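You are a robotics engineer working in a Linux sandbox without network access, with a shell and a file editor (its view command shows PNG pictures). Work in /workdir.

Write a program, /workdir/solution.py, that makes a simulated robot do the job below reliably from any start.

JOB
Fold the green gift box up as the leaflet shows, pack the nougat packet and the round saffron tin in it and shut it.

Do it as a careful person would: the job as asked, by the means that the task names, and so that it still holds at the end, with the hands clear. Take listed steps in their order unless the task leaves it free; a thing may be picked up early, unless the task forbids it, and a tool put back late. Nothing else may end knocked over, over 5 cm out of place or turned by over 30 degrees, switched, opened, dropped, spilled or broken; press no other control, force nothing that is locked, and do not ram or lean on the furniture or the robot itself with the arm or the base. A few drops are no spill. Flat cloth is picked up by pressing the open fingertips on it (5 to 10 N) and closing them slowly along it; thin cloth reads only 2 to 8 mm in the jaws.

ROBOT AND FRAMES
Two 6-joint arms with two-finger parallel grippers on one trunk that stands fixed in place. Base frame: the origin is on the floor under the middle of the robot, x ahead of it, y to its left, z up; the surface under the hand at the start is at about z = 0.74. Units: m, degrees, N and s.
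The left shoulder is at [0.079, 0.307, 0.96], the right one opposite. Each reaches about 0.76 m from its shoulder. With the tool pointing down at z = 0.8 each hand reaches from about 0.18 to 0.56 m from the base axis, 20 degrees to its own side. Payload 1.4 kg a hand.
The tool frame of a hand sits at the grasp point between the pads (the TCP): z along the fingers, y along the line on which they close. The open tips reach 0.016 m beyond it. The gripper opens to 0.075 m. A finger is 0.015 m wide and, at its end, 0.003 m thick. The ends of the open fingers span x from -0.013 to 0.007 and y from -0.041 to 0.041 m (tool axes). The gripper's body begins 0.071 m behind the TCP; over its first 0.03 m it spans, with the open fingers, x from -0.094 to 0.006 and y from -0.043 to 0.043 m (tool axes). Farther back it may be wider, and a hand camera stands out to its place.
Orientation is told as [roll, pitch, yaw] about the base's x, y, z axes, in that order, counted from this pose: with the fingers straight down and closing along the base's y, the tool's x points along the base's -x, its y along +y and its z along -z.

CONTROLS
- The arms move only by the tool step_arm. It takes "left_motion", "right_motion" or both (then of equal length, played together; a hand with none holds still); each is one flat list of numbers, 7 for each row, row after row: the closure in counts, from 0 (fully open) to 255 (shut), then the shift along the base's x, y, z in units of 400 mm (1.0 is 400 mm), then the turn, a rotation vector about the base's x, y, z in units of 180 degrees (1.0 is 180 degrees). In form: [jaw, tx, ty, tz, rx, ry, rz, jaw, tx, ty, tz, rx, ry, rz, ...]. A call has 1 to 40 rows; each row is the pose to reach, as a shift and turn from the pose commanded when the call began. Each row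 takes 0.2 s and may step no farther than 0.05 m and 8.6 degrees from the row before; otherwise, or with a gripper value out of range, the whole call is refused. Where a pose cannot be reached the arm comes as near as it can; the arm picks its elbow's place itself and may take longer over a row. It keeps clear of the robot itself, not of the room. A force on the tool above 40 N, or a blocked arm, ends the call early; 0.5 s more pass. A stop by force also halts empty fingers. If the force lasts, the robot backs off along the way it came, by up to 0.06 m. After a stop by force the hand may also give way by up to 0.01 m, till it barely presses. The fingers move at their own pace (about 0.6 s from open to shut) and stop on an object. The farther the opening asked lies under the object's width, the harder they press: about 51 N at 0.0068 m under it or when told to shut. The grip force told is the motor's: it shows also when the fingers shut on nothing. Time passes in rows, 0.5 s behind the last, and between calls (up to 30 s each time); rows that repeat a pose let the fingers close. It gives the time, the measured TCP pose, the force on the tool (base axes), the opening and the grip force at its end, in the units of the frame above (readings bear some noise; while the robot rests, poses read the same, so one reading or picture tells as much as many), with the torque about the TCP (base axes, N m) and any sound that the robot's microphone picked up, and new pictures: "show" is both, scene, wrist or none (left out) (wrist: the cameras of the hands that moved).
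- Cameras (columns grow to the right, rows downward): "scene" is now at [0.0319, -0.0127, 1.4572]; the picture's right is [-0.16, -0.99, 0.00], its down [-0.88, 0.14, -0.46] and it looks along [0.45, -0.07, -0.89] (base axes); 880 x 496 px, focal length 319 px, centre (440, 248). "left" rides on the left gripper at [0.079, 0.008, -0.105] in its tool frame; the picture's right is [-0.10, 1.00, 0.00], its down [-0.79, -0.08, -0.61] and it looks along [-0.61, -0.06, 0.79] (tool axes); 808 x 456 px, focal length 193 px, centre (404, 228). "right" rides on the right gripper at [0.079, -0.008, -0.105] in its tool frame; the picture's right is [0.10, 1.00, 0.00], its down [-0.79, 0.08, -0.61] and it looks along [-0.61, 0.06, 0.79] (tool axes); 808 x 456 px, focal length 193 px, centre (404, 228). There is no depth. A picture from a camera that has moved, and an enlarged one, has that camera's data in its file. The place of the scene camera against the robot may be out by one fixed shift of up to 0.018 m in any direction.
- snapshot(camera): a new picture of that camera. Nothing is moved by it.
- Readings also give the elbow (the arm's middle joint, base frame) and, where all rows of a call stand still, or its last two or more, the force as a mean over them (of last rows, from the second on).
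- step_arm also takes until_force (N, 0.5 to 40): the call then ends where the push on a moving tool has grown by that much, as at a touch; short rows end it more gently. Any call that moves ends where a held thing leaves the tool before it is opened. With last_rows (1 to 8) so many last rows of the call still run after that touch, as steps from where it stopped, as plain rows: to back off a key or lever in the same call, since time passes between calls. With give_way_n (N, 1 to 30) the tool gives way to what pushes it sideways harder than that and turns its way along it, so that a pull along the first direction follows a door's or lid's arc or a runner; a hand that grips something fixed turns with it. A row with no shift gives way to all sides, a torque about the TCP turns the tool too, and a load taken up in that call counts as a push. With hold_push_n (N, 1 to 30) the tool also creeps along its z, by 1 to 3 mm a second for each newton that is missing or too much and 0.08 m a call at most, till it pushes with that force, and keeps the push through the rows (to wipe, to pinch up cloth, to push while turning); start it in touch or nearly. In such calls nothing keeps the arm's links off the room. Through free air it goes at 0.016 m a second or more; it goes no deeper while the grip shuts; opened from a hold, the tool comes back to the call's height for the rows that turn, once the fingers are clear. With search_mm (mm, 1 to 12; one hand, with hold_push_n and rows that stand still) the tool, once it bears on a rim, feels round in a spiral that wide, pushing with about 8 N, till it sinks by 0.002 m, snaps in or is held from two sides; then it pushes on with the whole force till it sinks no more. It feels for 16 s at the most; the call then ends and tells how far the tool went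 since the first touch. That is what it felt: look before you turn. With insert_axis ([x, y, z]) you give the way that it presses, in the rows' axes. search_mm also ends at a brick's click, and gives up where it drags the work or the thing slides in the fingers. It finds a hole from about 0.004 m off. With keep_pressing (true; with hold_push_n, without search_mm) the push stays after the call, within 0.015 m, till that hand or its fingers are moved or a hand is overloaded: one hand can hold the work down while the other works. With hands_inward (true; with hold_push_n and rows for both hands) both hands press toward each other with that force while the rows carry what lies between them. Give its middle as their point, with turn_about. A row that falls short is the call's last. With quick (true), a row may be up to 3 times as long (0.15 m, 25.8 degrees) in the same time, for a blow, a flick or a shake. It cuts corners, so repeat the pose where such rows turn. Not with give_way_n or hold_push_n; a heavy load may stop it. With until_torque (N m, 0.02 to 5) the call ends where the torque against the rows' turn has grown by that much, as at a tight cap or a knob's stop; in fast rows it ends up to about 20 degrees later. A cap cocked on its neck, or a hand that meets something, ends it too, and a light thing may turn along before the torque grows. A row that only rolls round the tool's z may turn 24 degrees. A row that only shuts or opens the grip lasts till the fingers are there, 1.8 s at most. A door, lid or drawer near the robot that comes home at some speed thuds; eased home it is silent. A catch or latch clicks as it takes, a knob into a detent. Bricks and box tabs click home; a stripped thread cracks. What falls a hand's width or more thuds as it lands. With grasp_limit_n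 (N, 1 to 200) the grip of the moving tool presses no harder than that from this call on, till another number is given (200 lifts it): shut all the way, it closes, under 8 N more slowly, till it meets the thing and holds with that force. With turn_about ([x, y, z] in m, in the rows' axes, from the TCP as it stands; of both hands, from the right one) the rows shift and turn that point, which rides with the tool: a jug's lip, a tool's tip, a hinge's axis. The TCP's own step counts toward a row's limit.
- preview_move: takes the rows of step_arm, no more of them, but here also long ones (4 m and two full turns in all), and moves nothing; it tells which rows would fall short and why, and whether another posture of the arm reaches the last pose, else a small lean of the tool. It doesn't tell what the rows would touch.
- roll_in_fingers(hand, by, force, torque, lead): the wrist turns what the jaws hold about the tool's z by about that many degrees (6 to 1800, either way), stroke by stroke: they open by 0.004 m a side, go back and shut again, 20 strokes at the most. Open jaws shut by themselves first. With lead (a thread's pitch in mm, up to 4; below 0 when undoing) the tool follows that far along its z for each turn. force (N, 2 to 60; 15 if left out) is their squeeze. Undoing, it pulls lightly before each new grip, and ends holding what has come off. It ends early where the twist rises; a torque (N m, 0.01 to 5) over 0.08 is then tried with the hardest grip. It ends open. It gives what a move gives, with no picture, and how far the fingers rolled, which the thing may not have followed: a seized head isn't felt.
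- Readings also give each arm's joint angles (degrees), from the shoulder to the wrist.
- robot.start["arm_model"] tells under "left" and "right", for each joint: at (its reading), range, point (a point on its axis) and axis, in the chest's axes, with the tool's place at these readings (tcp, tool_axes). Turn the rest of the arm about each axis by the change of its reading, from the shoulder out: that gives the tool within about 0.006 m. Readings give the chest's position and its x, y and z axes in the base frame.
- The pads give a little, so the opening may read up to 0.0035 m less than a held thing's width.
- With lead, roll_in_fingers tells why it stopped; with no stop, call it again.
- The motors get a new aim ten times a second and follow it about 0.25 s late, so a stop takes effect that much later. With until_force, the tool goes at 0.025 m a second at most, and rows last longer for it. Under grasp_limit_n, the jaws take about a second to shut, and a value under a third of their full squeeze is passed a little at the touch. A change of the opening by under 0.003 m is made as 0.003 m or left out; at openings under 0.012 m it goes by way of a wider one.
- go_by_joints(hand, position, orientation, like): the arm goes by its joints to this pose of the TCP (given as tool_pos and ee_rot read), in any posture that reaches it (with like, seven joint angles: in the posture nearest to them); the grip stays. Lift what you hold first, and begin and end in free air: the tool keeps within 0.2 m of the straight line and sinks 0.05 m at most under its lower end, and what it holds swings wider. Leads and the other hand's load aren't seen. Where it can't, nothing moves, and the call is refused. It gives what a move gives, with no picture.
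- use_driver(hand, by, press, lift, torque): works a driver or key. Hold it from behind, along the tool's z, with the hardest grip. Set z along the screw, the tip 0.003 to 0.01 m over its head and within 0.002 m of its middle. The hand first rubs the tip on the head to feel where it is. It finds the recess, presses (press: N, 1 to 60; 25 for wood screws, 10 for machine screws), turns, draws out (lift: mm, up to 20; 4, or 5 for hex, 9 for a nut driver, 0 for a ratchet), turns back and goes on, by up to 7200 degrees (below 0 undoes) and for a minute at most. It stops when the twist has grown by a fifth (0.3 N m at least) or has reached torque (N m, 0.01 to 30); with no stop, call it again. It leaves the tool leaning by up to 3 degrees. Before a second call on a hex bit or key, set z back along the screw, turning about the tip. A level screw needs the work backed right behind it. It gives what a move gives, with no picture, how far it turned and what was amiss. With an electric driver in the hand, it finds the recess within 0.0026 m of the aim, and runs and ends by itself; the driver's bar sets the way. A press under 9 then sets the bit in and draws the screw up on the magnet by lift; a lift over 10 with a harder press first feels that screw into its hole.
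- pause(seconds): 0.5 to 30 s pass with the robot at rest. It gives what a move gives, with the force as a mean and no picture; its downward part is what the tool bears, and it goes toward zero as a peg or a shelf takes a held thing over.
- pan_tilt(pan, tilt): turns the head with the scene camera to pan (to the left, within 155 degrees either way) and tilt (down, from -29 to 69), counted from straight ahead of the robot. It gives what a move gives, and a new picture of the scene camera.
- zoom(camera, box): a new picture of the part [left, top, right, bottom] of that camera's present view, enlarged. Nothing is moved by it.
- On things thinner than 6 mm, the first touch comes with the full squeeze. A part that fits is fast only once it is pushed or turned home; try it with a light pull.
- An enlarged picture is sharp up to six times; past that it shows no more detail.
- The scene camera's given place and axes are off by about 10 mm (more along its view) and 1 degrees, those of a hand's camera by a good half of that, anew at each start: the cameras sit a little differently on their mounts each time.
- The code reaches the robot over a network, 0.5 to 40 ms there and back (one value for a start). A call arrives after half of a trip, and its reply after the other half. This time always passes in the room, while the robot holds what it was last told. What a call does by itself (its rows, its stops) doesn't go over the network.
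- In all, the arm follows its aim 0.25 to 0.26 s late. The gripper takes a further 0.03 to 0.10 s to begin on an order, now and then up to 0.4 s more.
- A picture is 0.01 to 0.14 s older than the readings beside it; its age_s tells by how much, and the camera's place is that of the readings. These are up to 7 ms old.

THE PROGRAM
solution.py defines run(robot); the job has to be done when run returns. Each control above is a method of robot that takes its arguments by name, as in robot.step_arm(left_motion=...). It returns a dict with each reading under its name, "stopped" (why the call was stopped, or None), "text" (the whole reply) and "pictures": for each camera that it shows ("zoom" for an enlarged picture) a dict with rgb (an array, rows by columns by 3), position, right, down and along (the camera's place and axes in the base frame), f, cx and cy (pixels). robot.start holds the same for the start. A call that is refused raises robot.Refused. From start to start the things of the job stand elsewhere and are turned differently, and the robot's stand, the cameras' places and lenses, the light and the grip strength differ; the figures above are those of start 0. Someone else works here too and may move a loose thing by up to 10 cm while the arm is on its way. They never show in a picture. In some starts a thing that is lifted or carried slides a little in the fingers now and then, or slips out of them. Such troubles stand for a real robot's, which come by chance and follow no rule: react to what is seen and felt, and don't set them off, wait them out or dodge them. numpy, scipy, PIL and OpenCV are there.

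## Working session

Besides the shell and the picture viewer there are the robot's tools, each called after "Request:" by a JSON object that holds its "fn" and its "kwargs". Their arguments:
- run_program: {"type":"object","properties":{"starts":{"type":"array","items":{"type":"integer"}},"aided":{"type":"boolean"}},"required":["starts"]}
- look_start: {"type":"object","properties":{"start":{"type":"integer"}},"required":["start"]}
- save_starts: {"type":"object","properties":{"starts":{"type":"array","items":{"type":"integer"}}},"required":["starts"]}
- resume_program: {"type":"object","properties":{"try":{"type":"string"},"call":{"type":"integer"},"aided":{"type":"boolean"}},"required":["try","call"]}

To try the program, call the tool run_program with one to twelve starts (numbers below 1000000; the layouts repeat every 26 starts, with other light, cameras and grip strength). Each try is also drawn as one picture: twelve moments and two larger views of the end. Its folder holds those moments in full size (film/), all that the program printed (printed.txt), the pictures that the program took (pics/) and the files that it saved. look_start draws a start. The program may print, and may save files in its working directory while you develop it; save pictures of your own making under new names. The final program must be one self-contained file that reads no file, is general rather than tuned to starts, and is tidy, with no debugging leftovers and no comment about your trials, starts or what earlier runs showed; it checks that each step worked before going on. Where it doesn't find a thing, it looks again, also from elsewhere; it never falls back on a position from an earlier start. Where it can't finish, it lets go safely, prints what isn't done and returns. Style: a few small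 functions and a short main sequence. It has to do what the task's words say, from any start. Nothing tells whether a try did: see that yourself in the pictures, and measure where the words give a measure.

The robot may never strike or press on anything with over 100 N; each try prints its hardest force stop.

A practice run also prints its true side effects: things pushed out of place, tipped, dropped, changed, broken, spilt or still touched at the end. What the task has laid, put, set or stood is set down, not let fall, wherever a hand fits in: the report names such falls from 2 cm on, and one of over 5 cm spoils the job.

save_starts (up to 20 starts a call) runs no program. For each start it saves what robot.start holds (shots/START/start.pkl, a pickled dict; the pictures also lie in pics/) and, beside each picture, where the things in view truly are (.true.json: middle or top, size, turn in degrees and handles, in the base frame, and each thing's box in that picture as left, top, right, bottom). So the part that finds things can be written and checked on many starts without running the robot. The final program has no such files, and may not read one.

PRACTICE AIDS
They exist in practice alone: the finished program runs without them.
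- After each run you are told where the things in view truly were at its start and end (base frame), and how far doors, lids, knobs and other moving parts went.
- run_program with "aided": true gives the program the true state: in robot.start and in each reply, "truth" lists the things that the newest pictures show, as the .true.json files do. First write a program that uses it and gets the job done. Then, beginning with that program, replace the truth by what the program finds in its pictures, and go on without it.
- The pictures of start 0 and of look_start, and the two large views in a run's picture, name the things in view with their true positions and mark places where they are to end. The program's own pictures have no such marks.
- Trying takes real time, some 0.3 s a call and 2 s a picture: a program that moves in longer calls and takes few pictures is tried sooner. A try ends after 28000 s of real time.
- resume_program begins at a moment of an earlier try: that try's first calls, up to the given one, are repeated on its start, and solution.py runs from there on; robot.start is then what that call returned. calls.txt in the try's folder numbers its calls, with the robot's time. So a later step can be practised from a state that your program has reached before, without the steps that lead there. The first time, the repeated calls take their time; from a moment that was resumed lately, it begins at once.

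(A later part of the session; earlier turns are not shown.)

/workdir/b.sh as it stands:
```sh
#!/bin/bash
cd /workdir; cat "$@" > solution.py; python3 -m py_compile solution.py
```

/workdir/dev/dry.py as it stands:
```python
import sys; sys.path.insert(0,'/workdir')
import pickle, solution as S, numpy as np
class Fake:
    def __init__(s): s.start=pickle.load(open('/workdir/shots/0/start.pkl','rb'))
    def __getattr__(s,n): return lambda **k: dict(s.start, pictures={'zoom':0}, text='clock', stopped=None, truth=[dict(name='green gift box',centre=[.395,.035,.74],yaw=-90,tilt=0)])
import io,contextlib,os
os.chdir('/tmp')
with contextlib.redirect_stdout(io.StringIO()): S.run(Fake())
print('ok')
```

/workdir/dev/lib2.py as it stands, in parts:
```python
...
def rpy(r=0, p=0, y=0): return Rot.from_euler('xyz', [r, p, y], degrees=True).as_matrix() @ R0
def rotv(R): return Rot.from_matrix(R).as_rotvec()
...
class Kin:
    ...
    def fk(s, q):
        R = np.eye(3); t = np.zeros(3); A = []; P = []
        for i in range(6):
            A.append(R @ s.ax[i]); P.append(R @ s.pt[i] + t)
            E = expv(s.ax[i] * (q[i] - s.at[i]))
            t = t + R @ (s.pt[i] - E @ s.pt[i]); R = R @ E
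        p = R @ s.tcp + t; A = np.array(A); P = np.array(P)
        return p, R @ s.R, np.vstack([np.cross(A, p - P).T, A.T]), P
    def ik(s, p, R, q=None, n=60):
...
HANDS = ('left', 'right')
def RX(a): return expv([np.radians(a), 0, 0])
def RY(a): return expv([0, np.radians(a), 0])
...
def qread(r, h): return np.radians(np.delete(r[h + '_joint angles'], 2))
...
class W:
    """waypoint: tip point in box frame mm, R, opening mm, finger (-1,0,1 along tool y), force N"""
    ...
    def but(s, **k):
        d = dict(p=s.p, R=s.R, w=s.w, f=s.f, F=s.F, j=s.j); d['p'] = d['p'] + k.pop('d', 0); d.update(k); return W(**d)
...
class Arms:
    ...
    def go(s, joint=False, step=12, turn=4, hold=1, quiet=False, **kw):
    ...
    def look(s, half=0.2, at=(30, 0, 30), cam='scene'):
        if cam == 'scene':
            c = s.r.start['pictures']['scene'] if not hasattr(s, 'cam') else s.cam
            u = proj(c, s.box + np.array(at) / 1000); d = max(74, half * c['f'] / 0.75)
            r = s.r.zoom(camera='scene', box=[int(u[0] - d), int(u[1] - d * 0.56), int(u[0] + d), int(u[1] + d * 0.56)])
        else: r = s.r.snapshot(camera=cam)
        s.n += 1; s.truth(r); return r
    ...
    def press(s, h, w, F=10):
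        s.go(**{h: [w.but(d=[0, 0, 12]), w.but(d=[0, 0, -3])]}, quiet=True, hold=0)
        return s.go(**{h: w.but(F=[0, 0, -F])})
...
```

View /workdir/pics/a.png

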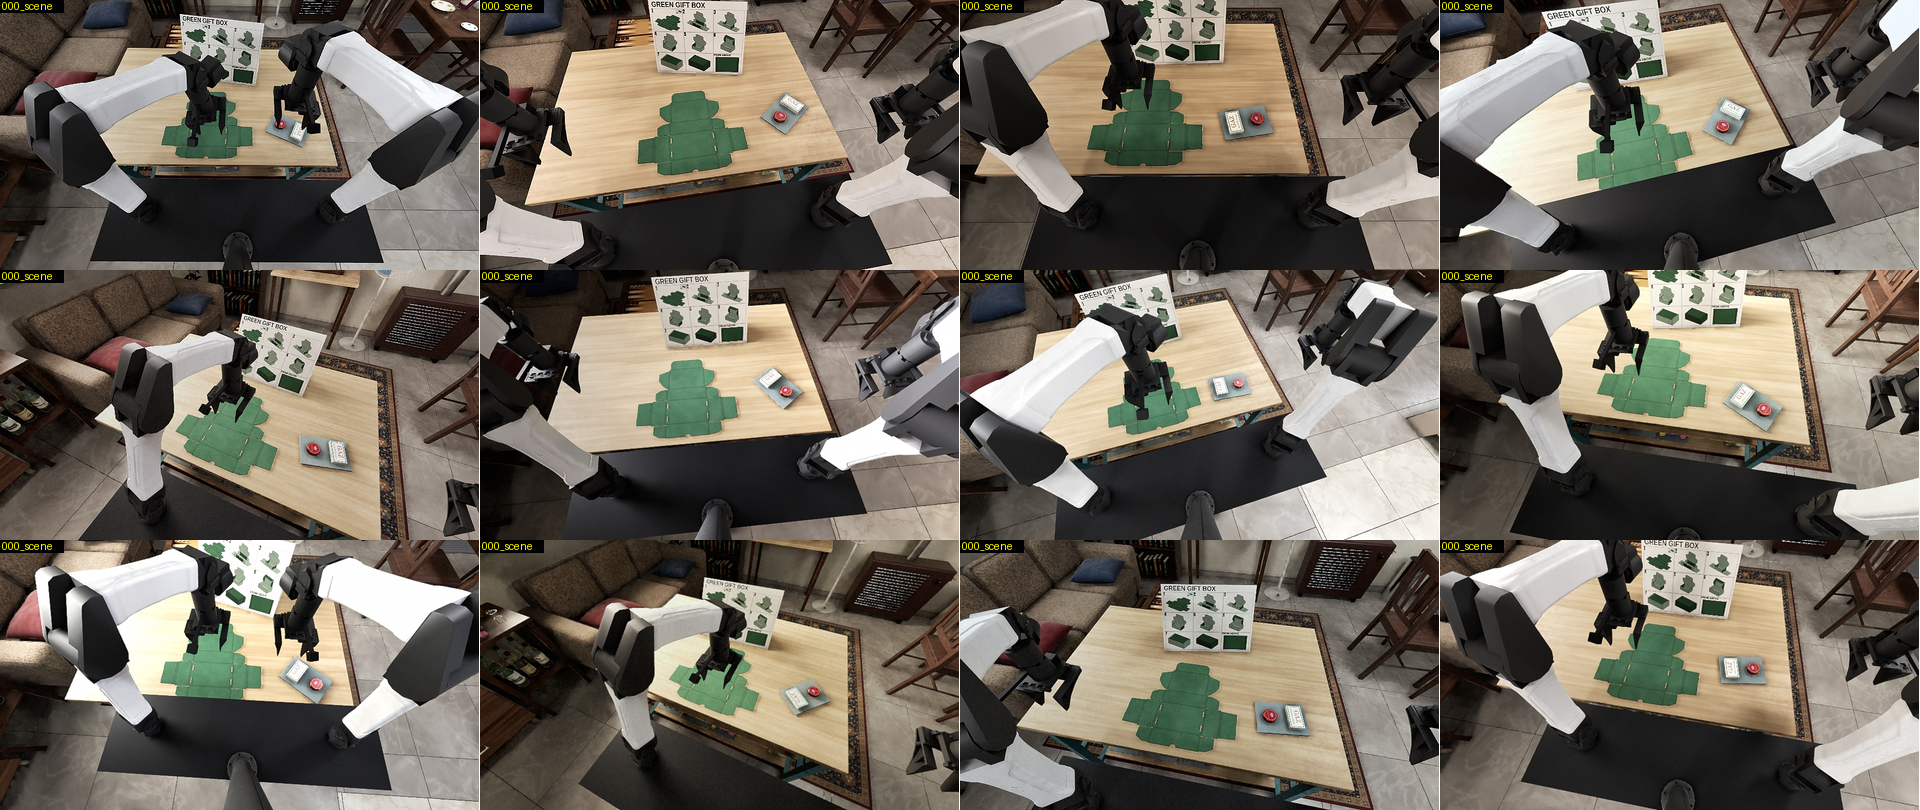

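```bash
cd /workdir && cat > dev/e6.py <<'E'
def chain(a, b, c, l=59.5):
    t = np.radians(np.cumsum([a, b, c])); L = np.array([59, 7, l])
    return 93 + L @ np.cos(t), L @ np.sin(t), t[-1]
def run(robot):
    A = Arms(robot)
    h = W([0, 75, 40], RX(-40) @ rpy(0, 0, -90))
    def R(t): return RX(t) @ RY(-10) @ rpy()
    A.go(left=h, right=W([0, -232, 25], R(3)), quiet=True)
    A.press('left', h.but(p=[0, 75, 3]), 16)
    for w, f, top, over, step, F in [(30, -1, 16, 0, 8, 3), (30, -1, 16, 25, 8, 3), (30, 1, 16, 25, 8, 3), (30, -1, 22, 25, 8, 2.5), (30, -1, 30, 25, 8, 2)]:
        print('TRIAL', w, f, top, over, step, F)
        s = W([0, -230, 25], R(5 if f < 0 else -3), w, f); t0 = 5 if f < 0 else -3
        A.go(right=s, quiet=True)
        A.go(right=[s.but(p=[0, -228, 8]), s.but(p=[0, -228, -3]), s.but(p=[0, -228, 0], F=[0, 0, -4]), s.but(p=[0, -219, 0], F=[0, 2.5, -4]), s.but(p=[0, -219, 0], F=[0, 4.5, -4])], step=4, quiet=True)
        def at(a):
            b = min(0.8 * a, 17)
            y, z, t = chain(a, b, b); k = min(1, a / 16); FF = 4 + k * (F - 4); u = np.arctan2(z, y - 93)
            return s.but(p=[0, -y - 0.5, z], R=R(t0 - k * over), F=[0, FF * np.cos(u), -FF * np.sin(u)])
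        A.go(right=[s.but(p=[0, -219, 0], F=[0, 4, -2]), s.but(p=[0, -219, 0], F=[0, 4, 0])] + [at(b) for b in np.arange(2, top + 0.1, 2)], step=20, turn=8, hold=0); A.look(cam='right')
        A.go(right=[A.at['right'].but(d=[0, -30, 10], F=[0, 0, 0]), s.but(p=[0, -240, 60])], quiet=True); A.look(cam='right')
        A.go(right=[s.but(p=[0, -210, 65]), s.but(p=[0, -210, 0]), s.but(p=[0, -210, 0], F=[0, 0, -3]), s.but(p=[0, -210, 30])], quiet=True)
E
./b.sh dev/lib2.py dev/e6.py && python3 dev/dry.py
```

```text
ok
```

Request:
{"fn": "run_program", "kwargs": {"starts": [0], "aided": true}}

```text
start 0: the program ran to its end; ended at 74 s after 38 calls; force stops 0; side effects: gift box is still touched; picture: runs/019_start0/film.png
truly, at the start (base frame, m): green gift box middle [0.345, 0.05, 0.741], turned -90.0 degrees; nougat packet middle [0.385, -0.315, 0.756], turned -75.0 degrees; green gift box inside top [0.349, 0.05, 0.743], turned -90.0 degrees; round saffron tin middle [0.296, -0.338, 0.756], turned -75.0 degrees; sweets board middle [0.339, -0.327, 0.744], turned -75.0 degrees; green gift box left inner wall middle [0.345, 0.238, 0.741], turned to 0.0 degrees (shut 90.0, open 0.0); green gift box left wall top middle [0.345, 0.206, 0.741], turned to 0.0 degrees (shut 90.0, open 0.0); green gift box right inner wall middle [0.345, -0.138, 0.741], turned to 0.0 degrees (shut 90.0, open 0.0); green gift box left outer wall middle [0.345, 0.173, 0.741], turned to -0.0 degrees (shut 90.0, open 0.0); green gift box right wall top middle [0.345, -0.106, 0.741], turned to 0.0 degrees (shut 90.0, open 0.0); green gift box left front ear middle [0.26, 0.165, 0.741], turned to -0.0 degrees (shut 90.0, open 0.0); green gift box right outer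 wall middle [0.345, -0.073, 0.741], turned to -0.0 degrees (shut 90.0, open 0.0); green gift box left back ear middle [0.43, 0.165, 0.741], turned to 0.0 degrees (shut 90.0, open 0.0); green gift box right back ear middle [0.43, -0.065, 0.741], turned to 0.0 degrees (shut 90.0, open 0.0); green gift box right front ear middle [0.26, -0.065, 0.741], turned to -0.0 degrees (shut 90.0, open 0.0); green gift box right lid wing middle [0.516, -0.054, 0.741], turned to 0.0 degrees (shut 90.0, open 0.0)
truly, at the end (base frame, m): green gift box middle [0.346, 0.047, 0.741], turned -90.0 degrees; nougat packet middle [0.385, -0.315, 0.756], turned -75.0 degrees; green gift box inside top [0.35, 0.047, 0.743], turned -90.0 degrees; round saffron tin middle [0.296, -0.338, 0.756], turned -75.0 degrees; green gift box left outer wall middle [0.346, 0.17, 0.742], turned to 0.1 degrees (shut 90.0, open 0.0); green gift box right inner wall middle [0.346, -0.141, 0.746], turned to 0.3 degrees (shut 90.0, open 0.0); green gift box right wall top middle [0.346, -0.109, 0.744], turned to -0.3 degrees (shut 90.0, open 0.0); green gift box left wall top middle [0.346, 0.203, 0.742], turned to -0.0 degrees (shut 90.0, open 0.0); green gift box right outer wall middle [0.346, -0.076, 0.743], turned to 2.6 degrees (shut 90.0, open 0.0); green gift box left front ear middle [0.262, 0.162, 0.742], turned to 0.0 degrees (shut 90.0, open 0.0); green gift box left back ear middle [0.431, 0.161, 0.742], turned to 0.0 degrees (shut 90.0, open 0.0); green gift box left inner wall middle [0.347, 0.235, 0.742], turned to -0.0 degrees (shut 90.0, open 0.0); green gift box front wall middle [0.261, 0.047, 0.742], turned to 0.0 degrees (shut 90.0, open 0.0); green gift box right back ear middle [0.431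, -0.068, 0.742], turned to 0.0 degrees (shut 90.0, open 0.0); green gift box right front ear middle [0.262, -0.068, 0.742], turned to 0.0 degrees (shut 90.0, open 0.0); green gift box back wall middle [0.432, 0.047, 0.742], turned to 0.0 degrees (shut 90.0, open 0.0)
truly, parts that move: green gift box left inner wall turns from 90 (shut) to 0 (open) degrees: 0 at the start, 0 to 0 on the way, -0 at the end; green gift box left wall top turns from 90 (shut) to 0 (open) degrees: 0 at the start, 0 to 0 on the way, -0 at the end; green gift box right inner wall turns from 90 (shut) to 0 (open) degrees: 0 at the start, -1 to 12.8 on the way, 0.3 at the end; green gift box left outer wall turns from 90 (shut) to 0 (open) degrees: -0 at the start, -0 to 0.1 on the way, 0.1 at the end; green gift box right wall top turns from 90 (shut) to 0 (open) degrees: 0 at the start, -1.4 to 13.8 on the way, -0.3 at the end; green gift box left front ear turns from 90 (shut) to 0 (open) degrees: -0 at the start, -0 to -0 on the way, 0 at the end; green gift box right outer wall turns from 90 (shut) to 0 (open) degrees: -0 at the start, -0 to 15.5 on the way, 2.6 at the end; green gift box left back ear turns from 90 (shut) to 0 (open) degrees: 0 at the start, 0 to 0 on the way, 0 at the end
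3 l [ 0. 75.  3.] err [-5.   0.5  0.2] w 0.0 | 
TRIAL 30 -1 16 0 8 3
6 r [   0. -201.   59.] err [-1.5 -3.5 -3.9] w 0.03 | 
   T7 box [ 1. -3.  2.] 0.0 tilt 0
   T9 box [ 1. -3.  1.] 0.0 tilt 0
TRIAL 30 -1 16 25 8 3
13 r [   0. -201.   59.] err [-0.5  1.6 -0.5] w 0.03 | 
   T14 box [ 1. -3.  1.] 0.0 tilt 0
   T16 box [ 1. -3.  1.] 0.0 tilt 0
TRIAL 30 1 16 25 8 3
20 r [   0. -201.   59.] err [-0.9 -2.5 -0.4] w 0.0297 | 
   T21 RIW=13 ROW=16 RWT=14 box [ 1. -3.  1.] 0.0 tilt 0
   T23 box [ 1. -3.  1.] 0.0 tilt 0
TRIAL 30 -1 22 25 8 2.5
27 r [   0. -187.   76.] err [ 3.3 10.4 -2.8] w 0.03 | 
   T28 RIW=-1 ROW=3 RWT=-1 box [ 1. -3.  1.] 0.0 tilt 0
   T30 RIW=-1 ROW=3 RWT=-1 box [ 1. -3.  1.] 0.0 tilt 0
TRIAL 30 -1 30 25 8 2
34 r [   0. -175.   88.] err [ 2.4  9.1 -2.9] w 0.03 | 
   T35 ROW=3 RWT=-1 box [ 1. -3.  1.] 0.0 tilt 0
   T37 ROW=3 RWT=-1 box [ 1. -3.  1.] 0.0 tilt 0
```

```bash
cd /workdir && ls runs/013_start0/pics | grep png | tr '\n' ' '; python3 - <<'E'
from PIL import Image
import glob
fs=sorted(glob.glob('runs/013_start0/pics/*zoom.png'))
W=Image.new('RGB',(1616,912))
for i,k in enumerate([0,1,6,7]):
    W.paste(Image.open(fs[k]).resize((808,456)),((i%2)*808,(i//2)*456))
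W.save('pics/a.png')
E
```

```text
000_left.png 000_right.png 000_scene.png 009_zoom.png 011_zoom.png 018_zoom.png 020_zoom.png 027_zoom.png 029_zoom.png 036_zoom.png 038_zoom.png 045_zoom.png 047_zoom.png 054_zoom.png 056_zoom.png 
```

View /workdir/pics/a.png

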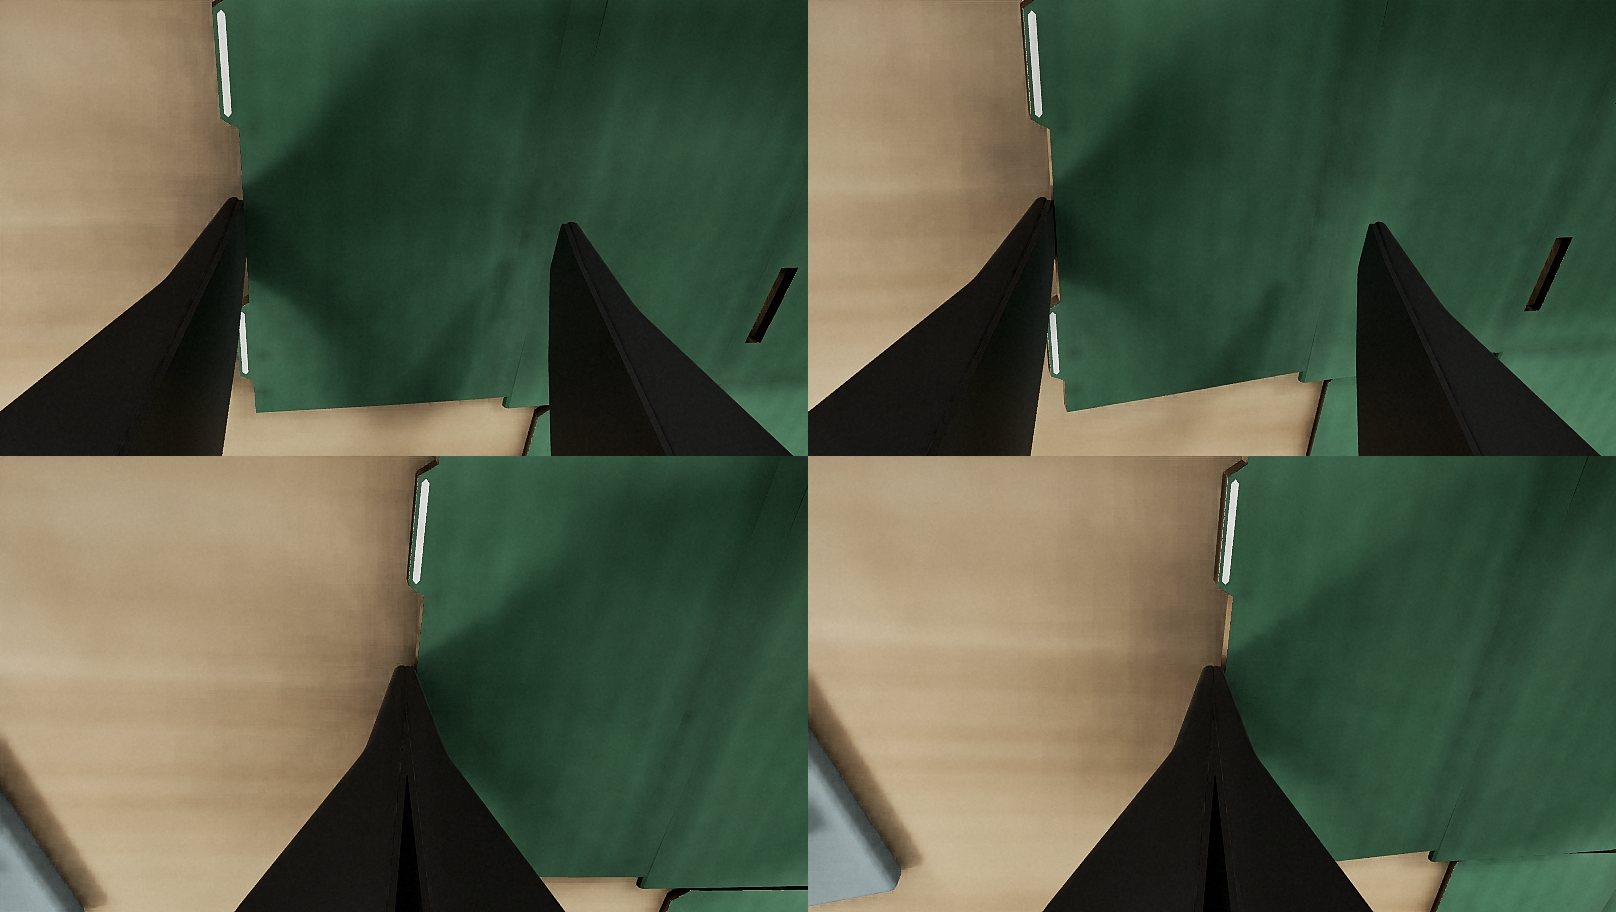

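```bash
cd /workdir && cat > dev/e5.py <<'E'
import re
def run(robot):
    A = Arms(robot, off={h: np.zeros(6) for h in HANDS}); rng = np.random.default_rng(0); D = []
    K = A.K['right']
    def probe(path):
        p0, Ra = K.fk(A.qc['right'])[:2]
        m = [float(x) for p, R in path for x in [255, *((np.array(p) - p0) / 0.4), *(rotv(R @ Ra.T) / np.pi)]]
        try: t = robot.preview_move(right_motion=m)['text']
        except robot.Refused as e: t = 'REF ' + str(e)
        D.append((A.qc['left'].copy(), qread(A.last, 'left'), path, t))
    home = W([60, -300, 150], rpy(0, 0, 30))
    for lp, lR, w in [([30, 60, 40], rpy(0, 0, -45), 0), ([30, 60, 40], RX(-35) @ rpy(0, 0, -90), 0), ([30, 60, 40], RX(-30) @ RY(-20) @ rpy(), 75), ([60, 0, 60], RY(-30) @ rpy(0, 0, -20), 0), ([100, 400, 150], rpy(), 0)]:
        A.go(left=W(lp, lR, w), right=home, joint=True, quiet=True)
        n = 0
        while n < 60:
            R = RX(rng.uniform(-15, 55)) @ RY(rng.uniform(-45, 10)) @ rpy(0, 0, rng.uniform(-30, 110))
            if lp[1] > 300:
                a = np.array([0.4, rng.uniform(-0.2, 0.15), rng.uniform(0.755, 0.9)]); d = np.array([-1, 0, 0.])
            else:
                a = np.array([rng.uniform(0.28, 0.5), -0.22, rng.uniform(0.755, 0.88)]); d = np.array([0, 1, 0.])
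            if K.ik(a, R, np.radians([0, 30, 80, 30, 90, 0]))[1] > 1e-3: continue
            probe([(a + d * s, R) for s in np.arange(0, 0.38, 0.01)]); n += 1
    pickle.dump(D, open('probe.pkl', 'wb'))
    print(D[0][3]); print(D[-1][3])
E
./b.sh dev/lib2.py dev/e5.py
```

```text
(no output)
```

Request:
{"fn": "run_program", "kwargs": {"starts": [0]}}

```text
start 0: the program ran to its end; ended at 21 s after 305 calls; force stops 0; side effects: none; picture: runs/020_start0/film.png
truly, at the start (base frame, m): green gift box middle [0.345, 0.05, 0.741], turned -90.0 degrees; nougat packet middle [0.385, -0.315, 0.756], turned -75.0 degrees; green gift box inside top [0.349, 0.05, 0.743], turned -90.0 degrees; round saffron tin middle [0.296, -0.338, 0.756], turned -75.0 degrees; sweets board middle [0.339, -0.327, 0.744], turned -75.0 degrees; green gift box left inner wall middle [0.345, 0.238, 0.741], turned to 0.0 degrees (shut 90.0, open 0.0); green gift box left wall top middle [0.345, 0.206, 0.741], turned to 0.0 degrees (shut 90.0, open 0.0); green gift box right inner wall middle [0.345, -0.138, 0.741], turned to 0.0 degrees (shut 90.0, open 0.0); green gift box left outer wall middle [0.345, 0.173, 0.741], turned to -0.0 degrees (shut 90.0, open 0.0); green gift box right wall top middle [0.345, -0.106, 0.741], turned to 0.0 degrees (shut 90.0, open 0.0); green gift box left front ear middle [0.26, 0.165, 0.741], turned to -0.0 degrees (shut 90.0, open 0.0); green gift box right outer wall middle [0.345, -0.073, 0.741], turned to -0.0 degrees (shut 90.0, open 0.0); green gift box left back ear middle [0.43, 0.165, 0.741], turned to 0.0 degrees (shut 90.0, open 0.0); green gift box right back ear middle [0.43, -0.065, 0.741], turned to 0.0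 degrees (shut 90.0, open 0.0); green gift box right front ear middle [0.26, -0.065, 0.741], turned to -0.0 degrees (shut 90.0, open 0.0); green gift box right lid wing middle [0.516, -0.054, 0.741], turned to 0.0 degrees (shut 90.0, open 0.0)
truly, at the end (base frame, m): green gift box middle [0.345, 0.05, 0.741], turned -90.0 degrees; nougat packet middle [0.385, -0.315, 0.756], turned -75.0 degrees; green gift box inside top [0.349, 0.05, 0.743], turned -90.0 degrees; round saffron tin middle [0.296, -0.338, 0.756], turned -75.0 degrees; sweets board middle [0.339, -0.327, 0.744], turned -75.0 degrees; green gift box right inner wall middle [0.345, -0.138, 0.741], turned to 0.0 degrees (shut 90.0, open 0.0); green gift box right wall top middle [0.345, -0.106, 0.741], turned to 0.0 degrees (shut 90.0, open 0.0); green gift box right back ear middle [0.43, -0.065, 0.741], turned to 0.0 degrees (shut 90.0, open 0.0); green gift box right outer wall middle [0.345, -0.073, 0.741], turned to -0.0 degrees (shut 90.0, open 0.0); green gift box right lid wing middle [0.516, -0.054, 0.741], turned to 0.0 degrees (shut 90.0, open 0.0); green gift box left inner wall middle [0.345, 0.238, 0.741], turned to 0.0 degrees (shut 90.0, open 0.0); green gift box right front ear middle [0.26, -0.065, 0.741], turned to -0.0 degrees (shut 90.0, open 0.0); green gift box left wall top middle [0.345, 0.206, 0.741], turned to 0.0 degrees (shut 90.0, open 0.0); green gift box left back ear middle [0.43, 0.165, 0.741], turned to 0.0 degrees (shut 90.0, open 0.0); green gift box left outer wall middle [0.345, 0.173, 0.741], turned to -0.0 degrees (shut 90.0, open 0.0); green gift box back wall middle [0.431, 0.05, 0.741], turned to -0.0 degrees (shut 90.0, open 0.0)
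truly, parts that move: green gift box left inner wall turns from 90 (shut) to 0 (open) degrees: 0 at the start, 0 to 0 on the way, 0 at the end; green gift box left wall top turns from 90 (shut) to 0 (open) degrees: 0 at the start, 0 to 0 on the way, 0 at the end; green gift box right inner wall turns from 90 (shut) to 0 (open) degrees: 0 at the start, 0 to 0 on the way, 0 at the end; green gift box left outer wall turns from 90 (shut) to 0 (open) degrees: -0 at the start, -0 to -0 on the way, -0 at the end; green gift box right wall top turns from 90 (shut) to 0 (open) degrees: 0 at the start, 0 to 0 on the way, 0 at the end; green gift box left front ear turns from 90 (shut) to 0 (open) degrees: -0 at the start, -0 to -0 on the way, -0 at the end; green gift box right outer wall turns from 90 (shut) to 0 (open) degrees: -0 at the start, -0 to -0 on the way, -0 at the end; green gift box left back ear turns from 90 (shut) to 0 (open) degrees: 0 at the start, 0 to 0 on the way, 0 at the end
every row is in reach
right hand would fall short: row 11, 12, 13, 14, 15, 16, 17, 18, 19, 20, 21, 22, 23, 24, 25, 26, 27, 28, 29, 30, 31, 32, 33, 34, 35, 36, 37, 38 (row 11: the arm would meet the robot's body; short by 0.01 m and 0.0 degrees; no clear posture reaches the last pose from here)
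```

```bash
cd /workdir && cat > dev/col.py <<'E'
import sys,re,pickle,numpy as np
sys.path.insert(0,'/workdir'); exec(open('/workdir/dev/lib2.py').read())
from scipy.optimize import least_squares
st=pickle.load(open('/workdir/shots/0/start.pkl','rb')); K={h:Kin(st,h) for h in HANDS}
D=pickle.load(open('/workdir/runs/020_start0/probe.pkl','rb'))
import collections; C=collections.Counter(); arm=[]; body=[]
for i,(qc,ql,path,t) in enumerate(D):
    k=re.search(r'row (\d+): ([^;]*); short by ([\d.]+) m and ([\d.]+)',t)
    C[i//60,k[2] if k else t[:30]]+=1
    if k and int(k[1])>1:
        n=int(k[1])-1; d=path[1][0]-path[0][0]; p=path[n][0]-d/0.01*min(0.01,float(k[3])); R=path[n][1]
        q,e=K['right'].ik(p,R,np.radians([0,30,80,30,90,0]))
        if 'other arm' in k[2]: arm.append((ql,q))
        if 'body' in k[2]: body.append(q)
if __name__=='__main__':
    for k in sorted(C): print(k,C[k])
    pickle.dump((arm,body),open('/tmp/col.pkl','wb'))
    p,R,J,P=K['right'].fk(K['right'].at); print((P-p)@R)
    for q in body[:25]:
        p,R,J,P=K['right'].fk(q); print(p.round(3),P[2].round(3),P[3].round(3),P[4].round(3),(p+R@[.079,-.008,-.105]).round(3))
E
python3 dev/col.py
```

```text
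(0, 'every row is in reach') 10
(0, 'joint 4 at its end (1 is at the shoulder)') 1
(0, "the arm can't take that pose from this posture") 4
(0, 'the arm would meet the other arm') 45
(1, 'every row is in reach') 9
(1, 'joint 4 at its end (1 is at the shoulder)') 3
(1, "the arm can't take that pose from this posture") 3
(1, 'the arm would meet the other arm') 45
(2, 'every row is in reach') 23
(2, 'joint 4 at its end (1 is at the shoulder)') 5
(2, "the arm can't take that pose from this posture") 4
(2, 'the arm would meet the other arm') 28
(3, 'every row is in reach') 2
(3, 'joint 4 at its end (1 is at the shoulder)') 1
(3, "the arm can't take that pose from this posture") 1
(3, 'the arm would meet the other arm') 55
(3, "the arm would meet the robot's body") 1
(4, 'every row is in reach') 3
(4, 'joint 3 at its end (1 is at the shoulder)') 1
(4, 'joint 6 at its end (1 is at the shoulder)') 1
(4, "the arm would meet the robot's body") 55
[[ 0.3058  0.0425  0.0318]
 [ 0.2859  0.0405 -0.0091]
 [ 0.2051  0.0334 -0.2604]
 [-0.0442  0.001  -0.2402]
 [-0.0833 -0.0051 -0.1662]
 [-0.0441 -0.     -0.1309]]
[0.306 0.136 0.779] [ 0.155 -0.122  1.152] [0.251 0.06  1.005] [0.284 0.123 0.96 ] [0.194 0.084 0.825]
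[ 0.17  -0.106  0.857] [ 0.071 -0.245  1.222] [ 0.111 -0.041  1.08 ] [ 0.119 -0.005  1.005] [ 0.092 -0.165  0.945]
[ 0.18  -0.087  0.845] [ 0.033 -0.369  1.207] [ 0.106 -0.179  1.058] [ 0.134 -0.108  1.024] [ 0.146 -0.208  0.884]
[ 0.097 -0.003  0.897] [ 0.059 -0.292  1.224] [ 0.022 -0.068  1.114] [ 0.013 -0.011  1.053] [-0.026 -0.045  0.913]
[ 0.3   -0.106  0.761] [ 0.19  -0.253  1.197] [ 0.249 -0.231  0.952] [ 0.319 -0.206  0.914] [ 0.191 -0.157  0.815]
[ 0.245 -0.014  0.815] [ 0.095 -0.239  1.219] [ 0.183 -0.084  1.041] [ 0.219 -0.02   1.   ] [ 0.179 -0.118  0.862]
[ 0.307 -0.174  0.759] [ 0.157 -0.183  1.189] [ 0.156 -0.185  0.937] [ 0.205 -0.127  0.9  ] [ 0.259 -0.262  0.844]
[ 0.24  -0.147  0.804] [ 0.081 -0.25   1.222] [ 0.136 -0.123  1.011] [ 0.159 -0.069  0.952] [ 0.173 -0.226  0.885]
[0.174 0.074 0.856] [ 0.073 -0.235  1.22 ] [ 0.11  -0.045  1.059] [0.124 0.032 1.028] [ 0.072 -0.007  0.873]
[ 0.24  -0.073  0.783] [ 0.111 -0.254  1.22 ] [ 0.18  -0.191  0.986] [ 0.239 -0.138  0.957] [ 0.184 -0.19   0.801]
[0.29  0.065 0.833] [ 0.11  -0.185  1.202] [ 0.187 -0.012  1.036] [0.218 0.059 1.004] [ 0.192 -0.02   0.852]
[0.179 0.124 0.802] [ 0.12  -0.163  1.19 ] [ 0.19  -0.003  1.009] [0.219 0.064 0.967] [0.089 0.068 0.881]
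[0.247 0.029 0.822] [ 0.086 -0.182  1.204] [ 0.121 -0.026  1.009] [0.137 0.046 0.969] [ 0.207 -0.08   0.883]
[0.32  0.141 0.767] [ 0.146 -0.115  1.15 ] [0.217 0.037 0.961] [0.25  0.108 0.931] [0.191 0.12  0.782]
[0.275 0.085 0.775] [ 0.135 -0.159  1.184] [ 0.203 -0.034  0.976] [0.24  0.037 0.951] [ 0.19  -0.015  0.793]
[ 0.185 -0.199  0.83 ] [ 0.038 -0.327  1.218] [ 0.165 -0.167  1.071] [ 0.193 -0.13   1.001] [ 0.079 -0.213  0.907]
[0.17  0.032 0.837] [ 0.118 -0.189  1.202] [0.218 0.004 1.073] [0.241 0.048 1.006] [ 0.103 -0.019  0.939]
[ 0.295 -0.117  0.768] [ 0.143 -0.231  1.209] [ 0.261 -0.134  1.009] [ 0.308 -0.095  0.952] [ 0.194 -0.161  0.839]
[ 0.316 -0.147  0.773] [ 0.133 -0.237  1.213] [ 0.242 -0.146  1.005] [ 0.289 -0.105  0.949] [ 0.194 -0.121  0.815]
[ 0.158 -0.188  0.899] [-0.064 -0.472  1.086] [ 0.082 -0.269  1.118] [ 0.123 -0.213  1.071] [ 0.041 -0.167  0.954]
[ 0.279 -0.007  0.811] [ 0.11  -0.169  1.195] [0.174 0.001 1.02 ] [0.197 0.06  0.964] [ 0.182 -0.08   0.862]
[ 0.17  -0.069  0.83 ] [ 0.081 -0.281  1.224] [ 0.209 -0.166  1.039] [ 0.256 -0.124  0.984] [ 0.115 -0.168  0.895]
[0.31  0.037 0.757] [ 0.15  -0.131  1.161] [0.235 0.029 0.986] [0.264 0.084 0.93 ] [ 0.193 -0.004  0.802]
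[ 0.18  -0.004  0.763] [ 0.14  -0.139  1.171] [0.223 0.029 1.002] [0.238 0.059 0.925] [ 0.106 -0.025  0.87 ]
[ 0.324 -0.043  0.831] [ 0.101 -0.255  1.221] [ 0.206 -0.143  1.021] [ 0.26  -0.084  0.997] [ 0.194 -0.058  0.848]
```

```bash
cd /workdir && cat > dev/col2.py <<'E'
import sys,pickle,numpy as np
exec(open('/workdir/dev/lib2.py').read())
from scipy.optimize import least_squares
st=pickle.load(open('/workdir/shots/0/start.pkl','rb')); K={h:Kin(st,h) for h in HANDS}
arm,body=pickle.load(open('/tmp/col.pkl','rb'))
def fr(h,q):
    p,R,J,P=K[h].fk(q); return p,R,P
A=[(fr('left',a),fr('right',b)) for a,b in arm]; B=[fr('right',q) for q in body]
# tool spheres x,y,z,r
x0=np.array([[0,0,-0.005,.03],[-.04,0,-.05,.05],[-.044,0,-.10,.065],[-.044,0,-.14,.055],[.079,0,-.105,.04],[.03,0,-.11,.03]])
x0=np.r_[x0[:,[0,2,3]].ravel(),.055,.055,.05,.06,0.15,0.87]
def sph(f,x):
    p,R,P=f; T=x[:18].reshape(6,3)
    c=p+np.c_[T[:,0],np.zeros(6),T[:,1]]@R.T
    return np.vstack([c,P[4],P[3],(P[3]+P[2])/2,P[2]]),np.r_[T[:,2],x[18:22]]
def res(x):
    o=[]
    for a,b in A:
        c,r=sph(a,x); d,s=sph(b,x); o.append((np.linalg.norm(c[:,None]-d,axis=2)-r[:,None]-s).min())
    for b in B:
        c,r=sph(b,x); u=c[:,0]-x[22]; v=c[:,2]-x[23]
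        d=np.hypot(np.maximum(u,0),np.maximum(v,0))-r
        o.append(d.min())
    return np.r_[o,(x-x0)*0.15]
r=least_squares(res,x0,loss='cauchy',f_scale=0.006); x=r.x
print(x[:18].reshape(6,3),x[18:]); e=r.fun[:-24]*1000
print(np.percentile(e[:len(A)],[0,5,25,50,75,95,100]).round(0)); print(e[len(A):].round(0))
for b,k in zip(B,e[len(A):]):
    if k>15: print(k.round(),b[0].round(2),b[2][3].round(2),b[2][2].round(2))
E
python3 dev/col2.py
```

```text
[[-0.0248  0.0236  0.0053]
 [-0.0029 -0.0586 -0.0483]
 [-0.0421 -0.1286  0.0312]
 [-0.0452 -0.1202  0.0451]
 [ 0.0644 -0.1058  0.0147]
 [ 0.0181 -0.1151  0.0232]] [0.0491 0.0607 0.0386 0.06   0.1874 0.8587]
[-21. -11.  -4.   0.   6.  19.  47.]
[  2.  -1.  -3.  33.   3.  -4. -17.   0.  10. -15.  -9.   9.  10.  -1.  -9.  23.  -0.   1.   5.  24. -10.  -3.  -1.  -4.   3.  15.  -4.  -4.  -8.   6.   5.  -0.  -4.  -0.  -2.  -0. -22.  -3.   1.
  -3.  58.   0. -12.   4.   2.  -3.   2.  18.  -1.   2.   4.  11.   3. -21.   1.]
33.0 [ 0.1 -0.   0.9] [ 0.02 -0.07  1.11] [ 0.06 -0.29  1.22]
23.0 [ 0.18 -0.2   0.83] [ 0.16 -0.17  1.07] [ 0.04 -0.33  1.22]
24.0 [ 0.16 -0.19  0.9 ] [ 0.08 -0.27  1.12] [-0.06 -0.47  1.09]
15.0 [0.22 0.05 0.81] [0.17 0.11 1.04] [ 0.11 -0.11  1.15]
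58.0 [ 0.23 -0.18  0.9 ] [ 0.12 -0.28  1.09] [-0.12 -0.37  1.12]
18.0 [ 0.19 -0.01  0.84] [ 0.16 -0.19  1.  ] [ 0.09 -0.27  1.22]
```

```bash
cd /workdir && cat > dev/col2.py <<'E'
import sys,pickle,numpy as np
exec(open('/workdir/dev/lib2.py').read())
from scipy.optimize import least_squares
st=pickle.load(open('/workdir/shots/0/start.pkl','rb')); K={h:Kin(st,h) for h in HANDS}
arm,body=pickle.load(open('/tmp/col.pkl','rb'))
def fr(h,Q):
    F=[K[h].fk(q) for q in Q]; return np.array([f[0] for f in F]),np.array([f[1] for f in F]),np.array([f[3] for f in F])
L=fr('left',[a for a,b in arm]); Rr=fr('right',[b for a,b in arm]); B=fr('right',body)
T0=np.array([[0,0,0.0,.02],[-.01,0,-.04,.035],[-.06,0.03,-.07,.03],[-.03,0.03,-.085,.035],[-.044,0,-.135,.05],[.079,0,-.105,.04],[.02,0,-.13,.03]])
n=len(T0); x0=np.r_[T0.ravel(),.055,.055,.05,.06,0.15,0.87]
def sph(f,x):
    p,R,P=f; T=x[:4*n].reshape(n,4); T=np.vstack([T,T*[1,-1,1,1]])
    c=p[:,None]+np.einsum('nij,kj->nki',R,T[:,:3])
    e=np.stack([P[:,4],P[:,3],(P[:,3]*3+P[:,2])/4,(P[:,3]+P[:,2])/2,P[:,2]],1)
    return np.concatenate([c,e],1),np.r_[T[:,3],x[4*n+np.array([0,1,2,2,3])]]
def res(x,ix=False):
    c,r=sph(L,x); d,s=sph(Rr,x); M=(np.linalg.norm(c[:,:,None]-d[:,None],axis=3)-r[:,None]-s).reshape(len(c),-1)
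    if ix: return [divmod(i,len(r)) for i in M.argmin(1)]
    c,r=sph(B,x); b=(np.hypot(np.maximum(c[...,0]-x[-2],0),np.maximum(c[...,2]-x[-1],0))-r).min(1)
    return np.r_[M.min(1),b,(x-x0)*0.1]
best=None; rng=np.random.default_rng(0)
for i in range(25):
    r=least_squares(res,(x0 if best is None or i%2 else best.x)+rng.normal(0,0.008,len(x0)),loss='cauchy',f_scale=0.004,max_nfev=60)
    if best is None or r.cost<best.cost: best=r
x=best.x; print(x[:4*n].reshape(n,4).round(3),x[4*n:]); e=best.fun[:-len(x)]*1000
print(np.percentile(e[:len(arm)],[0,5,25,50,75,95,100]).round(0)); print(e[len(arm):].round(0))
import collections; print(collections.Counter((int(a),int(b)) for a,b in res(x,True)))
E
python3 dev/col2.py
```

```text
[[ 0.087  0.052  0.011  0.   ]
 [-0.147  0.042  0.007  0.005]
 [-0.063  0.038 -0.085  0.011]
 [-0.01   0.029 -0.073  0.013]
 [-0.125  0.116 -0.191 -0.035]
 [ 0.112 -0.022 -0.126  0.   ]
 [ 0.031  0.    -0.126  0.007]] [0.0482 0.0607 0.0395 0.0585 0.1596 0.8583]
[-15.  -9.  -3.   0.   3.  10.  23.]
[ -0.  -0.  -0.  -0.  -0.   0.  14.  -4.  -0.  -0.  -0.  -0.  -0.  -0.  -0.  -0.  -0.  -0.  -0.  -0.  -0.  -0.  -0.  -0.  -0.  -1.  -0.  -0.  -0.  -0.  -0.  -0.  -0.   0.   2.   1.  -0.  -0.  -0.
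  -0.   1.  -0.  -5.  -0.  -0.  -0.  -0.  -0.  -0.   1.  -0.  -0.  -0. -10.  -0.]
Counter({(14, 14): 56, (15, 14): 30, (14, 2): 13, (11, 15): 6, (11, 14): 5, (9, 2): 5, (14, 15): 5, (9, 3): 4, (14, 8): 4, (14, 1): 4, (14, 3): 3, (15, 1): 2, (10, 1): 2, (2, 8): 2, (15, 11): 2, (2, 3): 2, (10, 3): 2, (14, 4): 2, (9, 6): 2, (10, 9): 1, (14, 0): 1, (17, 14): 1, (10, 0): 1, (9, 0): 1, (9, 9): 1, (3, 1): 1, (8, 15): 1, (8, 3): 1, (8, 9): 1, (15, 8): 1, (8, 14): 1, (1, 14): 1, (10, 2): 1, (1, 1): 1, (9, 13): 1, (2, 1): 1, (5, 14): 1, (12, 14): 1, (14, 12): 1, (9, 14): 1, (14, 9): 1})
```

```bash
cd /workdir && sed -i 's/(x-x0)\*0.1\]/(x-x0)*0.8]/; s/loss=.cauchy.,f_scale=0.004/loss="soft_l1",f_scale=0.01/; s/\[.079,0,-.105,.04\]/[.092,0.005,-.118,.03]/; s/range(25)/range(8)/' dev/col2.py && python3 dev/col2.py | cut -c1-400
```

```text
[[ 0.02   0.041 -0.008  0.002]
 [-0.009 -0.008 -0.037  0.009]
 [-0.092  0.024 -0.071  0.006]
 [-0.035  0.032 -0.079  0.014]
 [-0.04  -0.014 -0.149  0.03 ]
 [ 0.121  0.023 -0.115  0.001]
 [ 0.015  0.    -0.138  0.022]] [0.0486 0.0575 0.0489 0.06   0.1528 0.8786]
[-17. -10.  -4.  -0.   4.  12.  25.]
[ -1.  -2.  -2.   0.  -1.  -1.   1.  -1.  -2.  -1.  -1.  -1.  -2.  -1.  -1.   0.  -2.  -1.  -1.  -0.  -1.  -2.  -1.  -2.   3.   2.   0.  -2.  -1.  -1.  -2.  -1.   1.  -1.   4.  -1.  -4.  -2.   1.
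  -1.  13.  -1.  21.  -3.  -2.  -2.  -1.   4.  -1.  -2.  -1.  -2.  -2. -15.  -1.]
Counter({(14, 14): 57, (15, 14): 20, (14, 2): 17, (14, 9): 10, (14, 3): 7, (9, 14): 7, (4, 14): 6, (4, 9): 4, (4, 2): 4, (14, 15): 4, (16, 14): 3, (10, 2): 3, (13, 14): 2, (14, 0): 2, (9, 6): 2, (14, 16): 2, (9, 8): 1, (9, 1): 1, (9, 3): 1, (15, 9): 1, (17, 14): 1, (9, 0): 1, (3, 0): 1, (2, 9): 1, (8, 8): 1, (2, 8): 1, (11, 9): 1, (3, 2): 1, (2, 14): 1, (2, 3): 1, (7, 8): 1, (1, 3): 1, (13, 2): 1,
```

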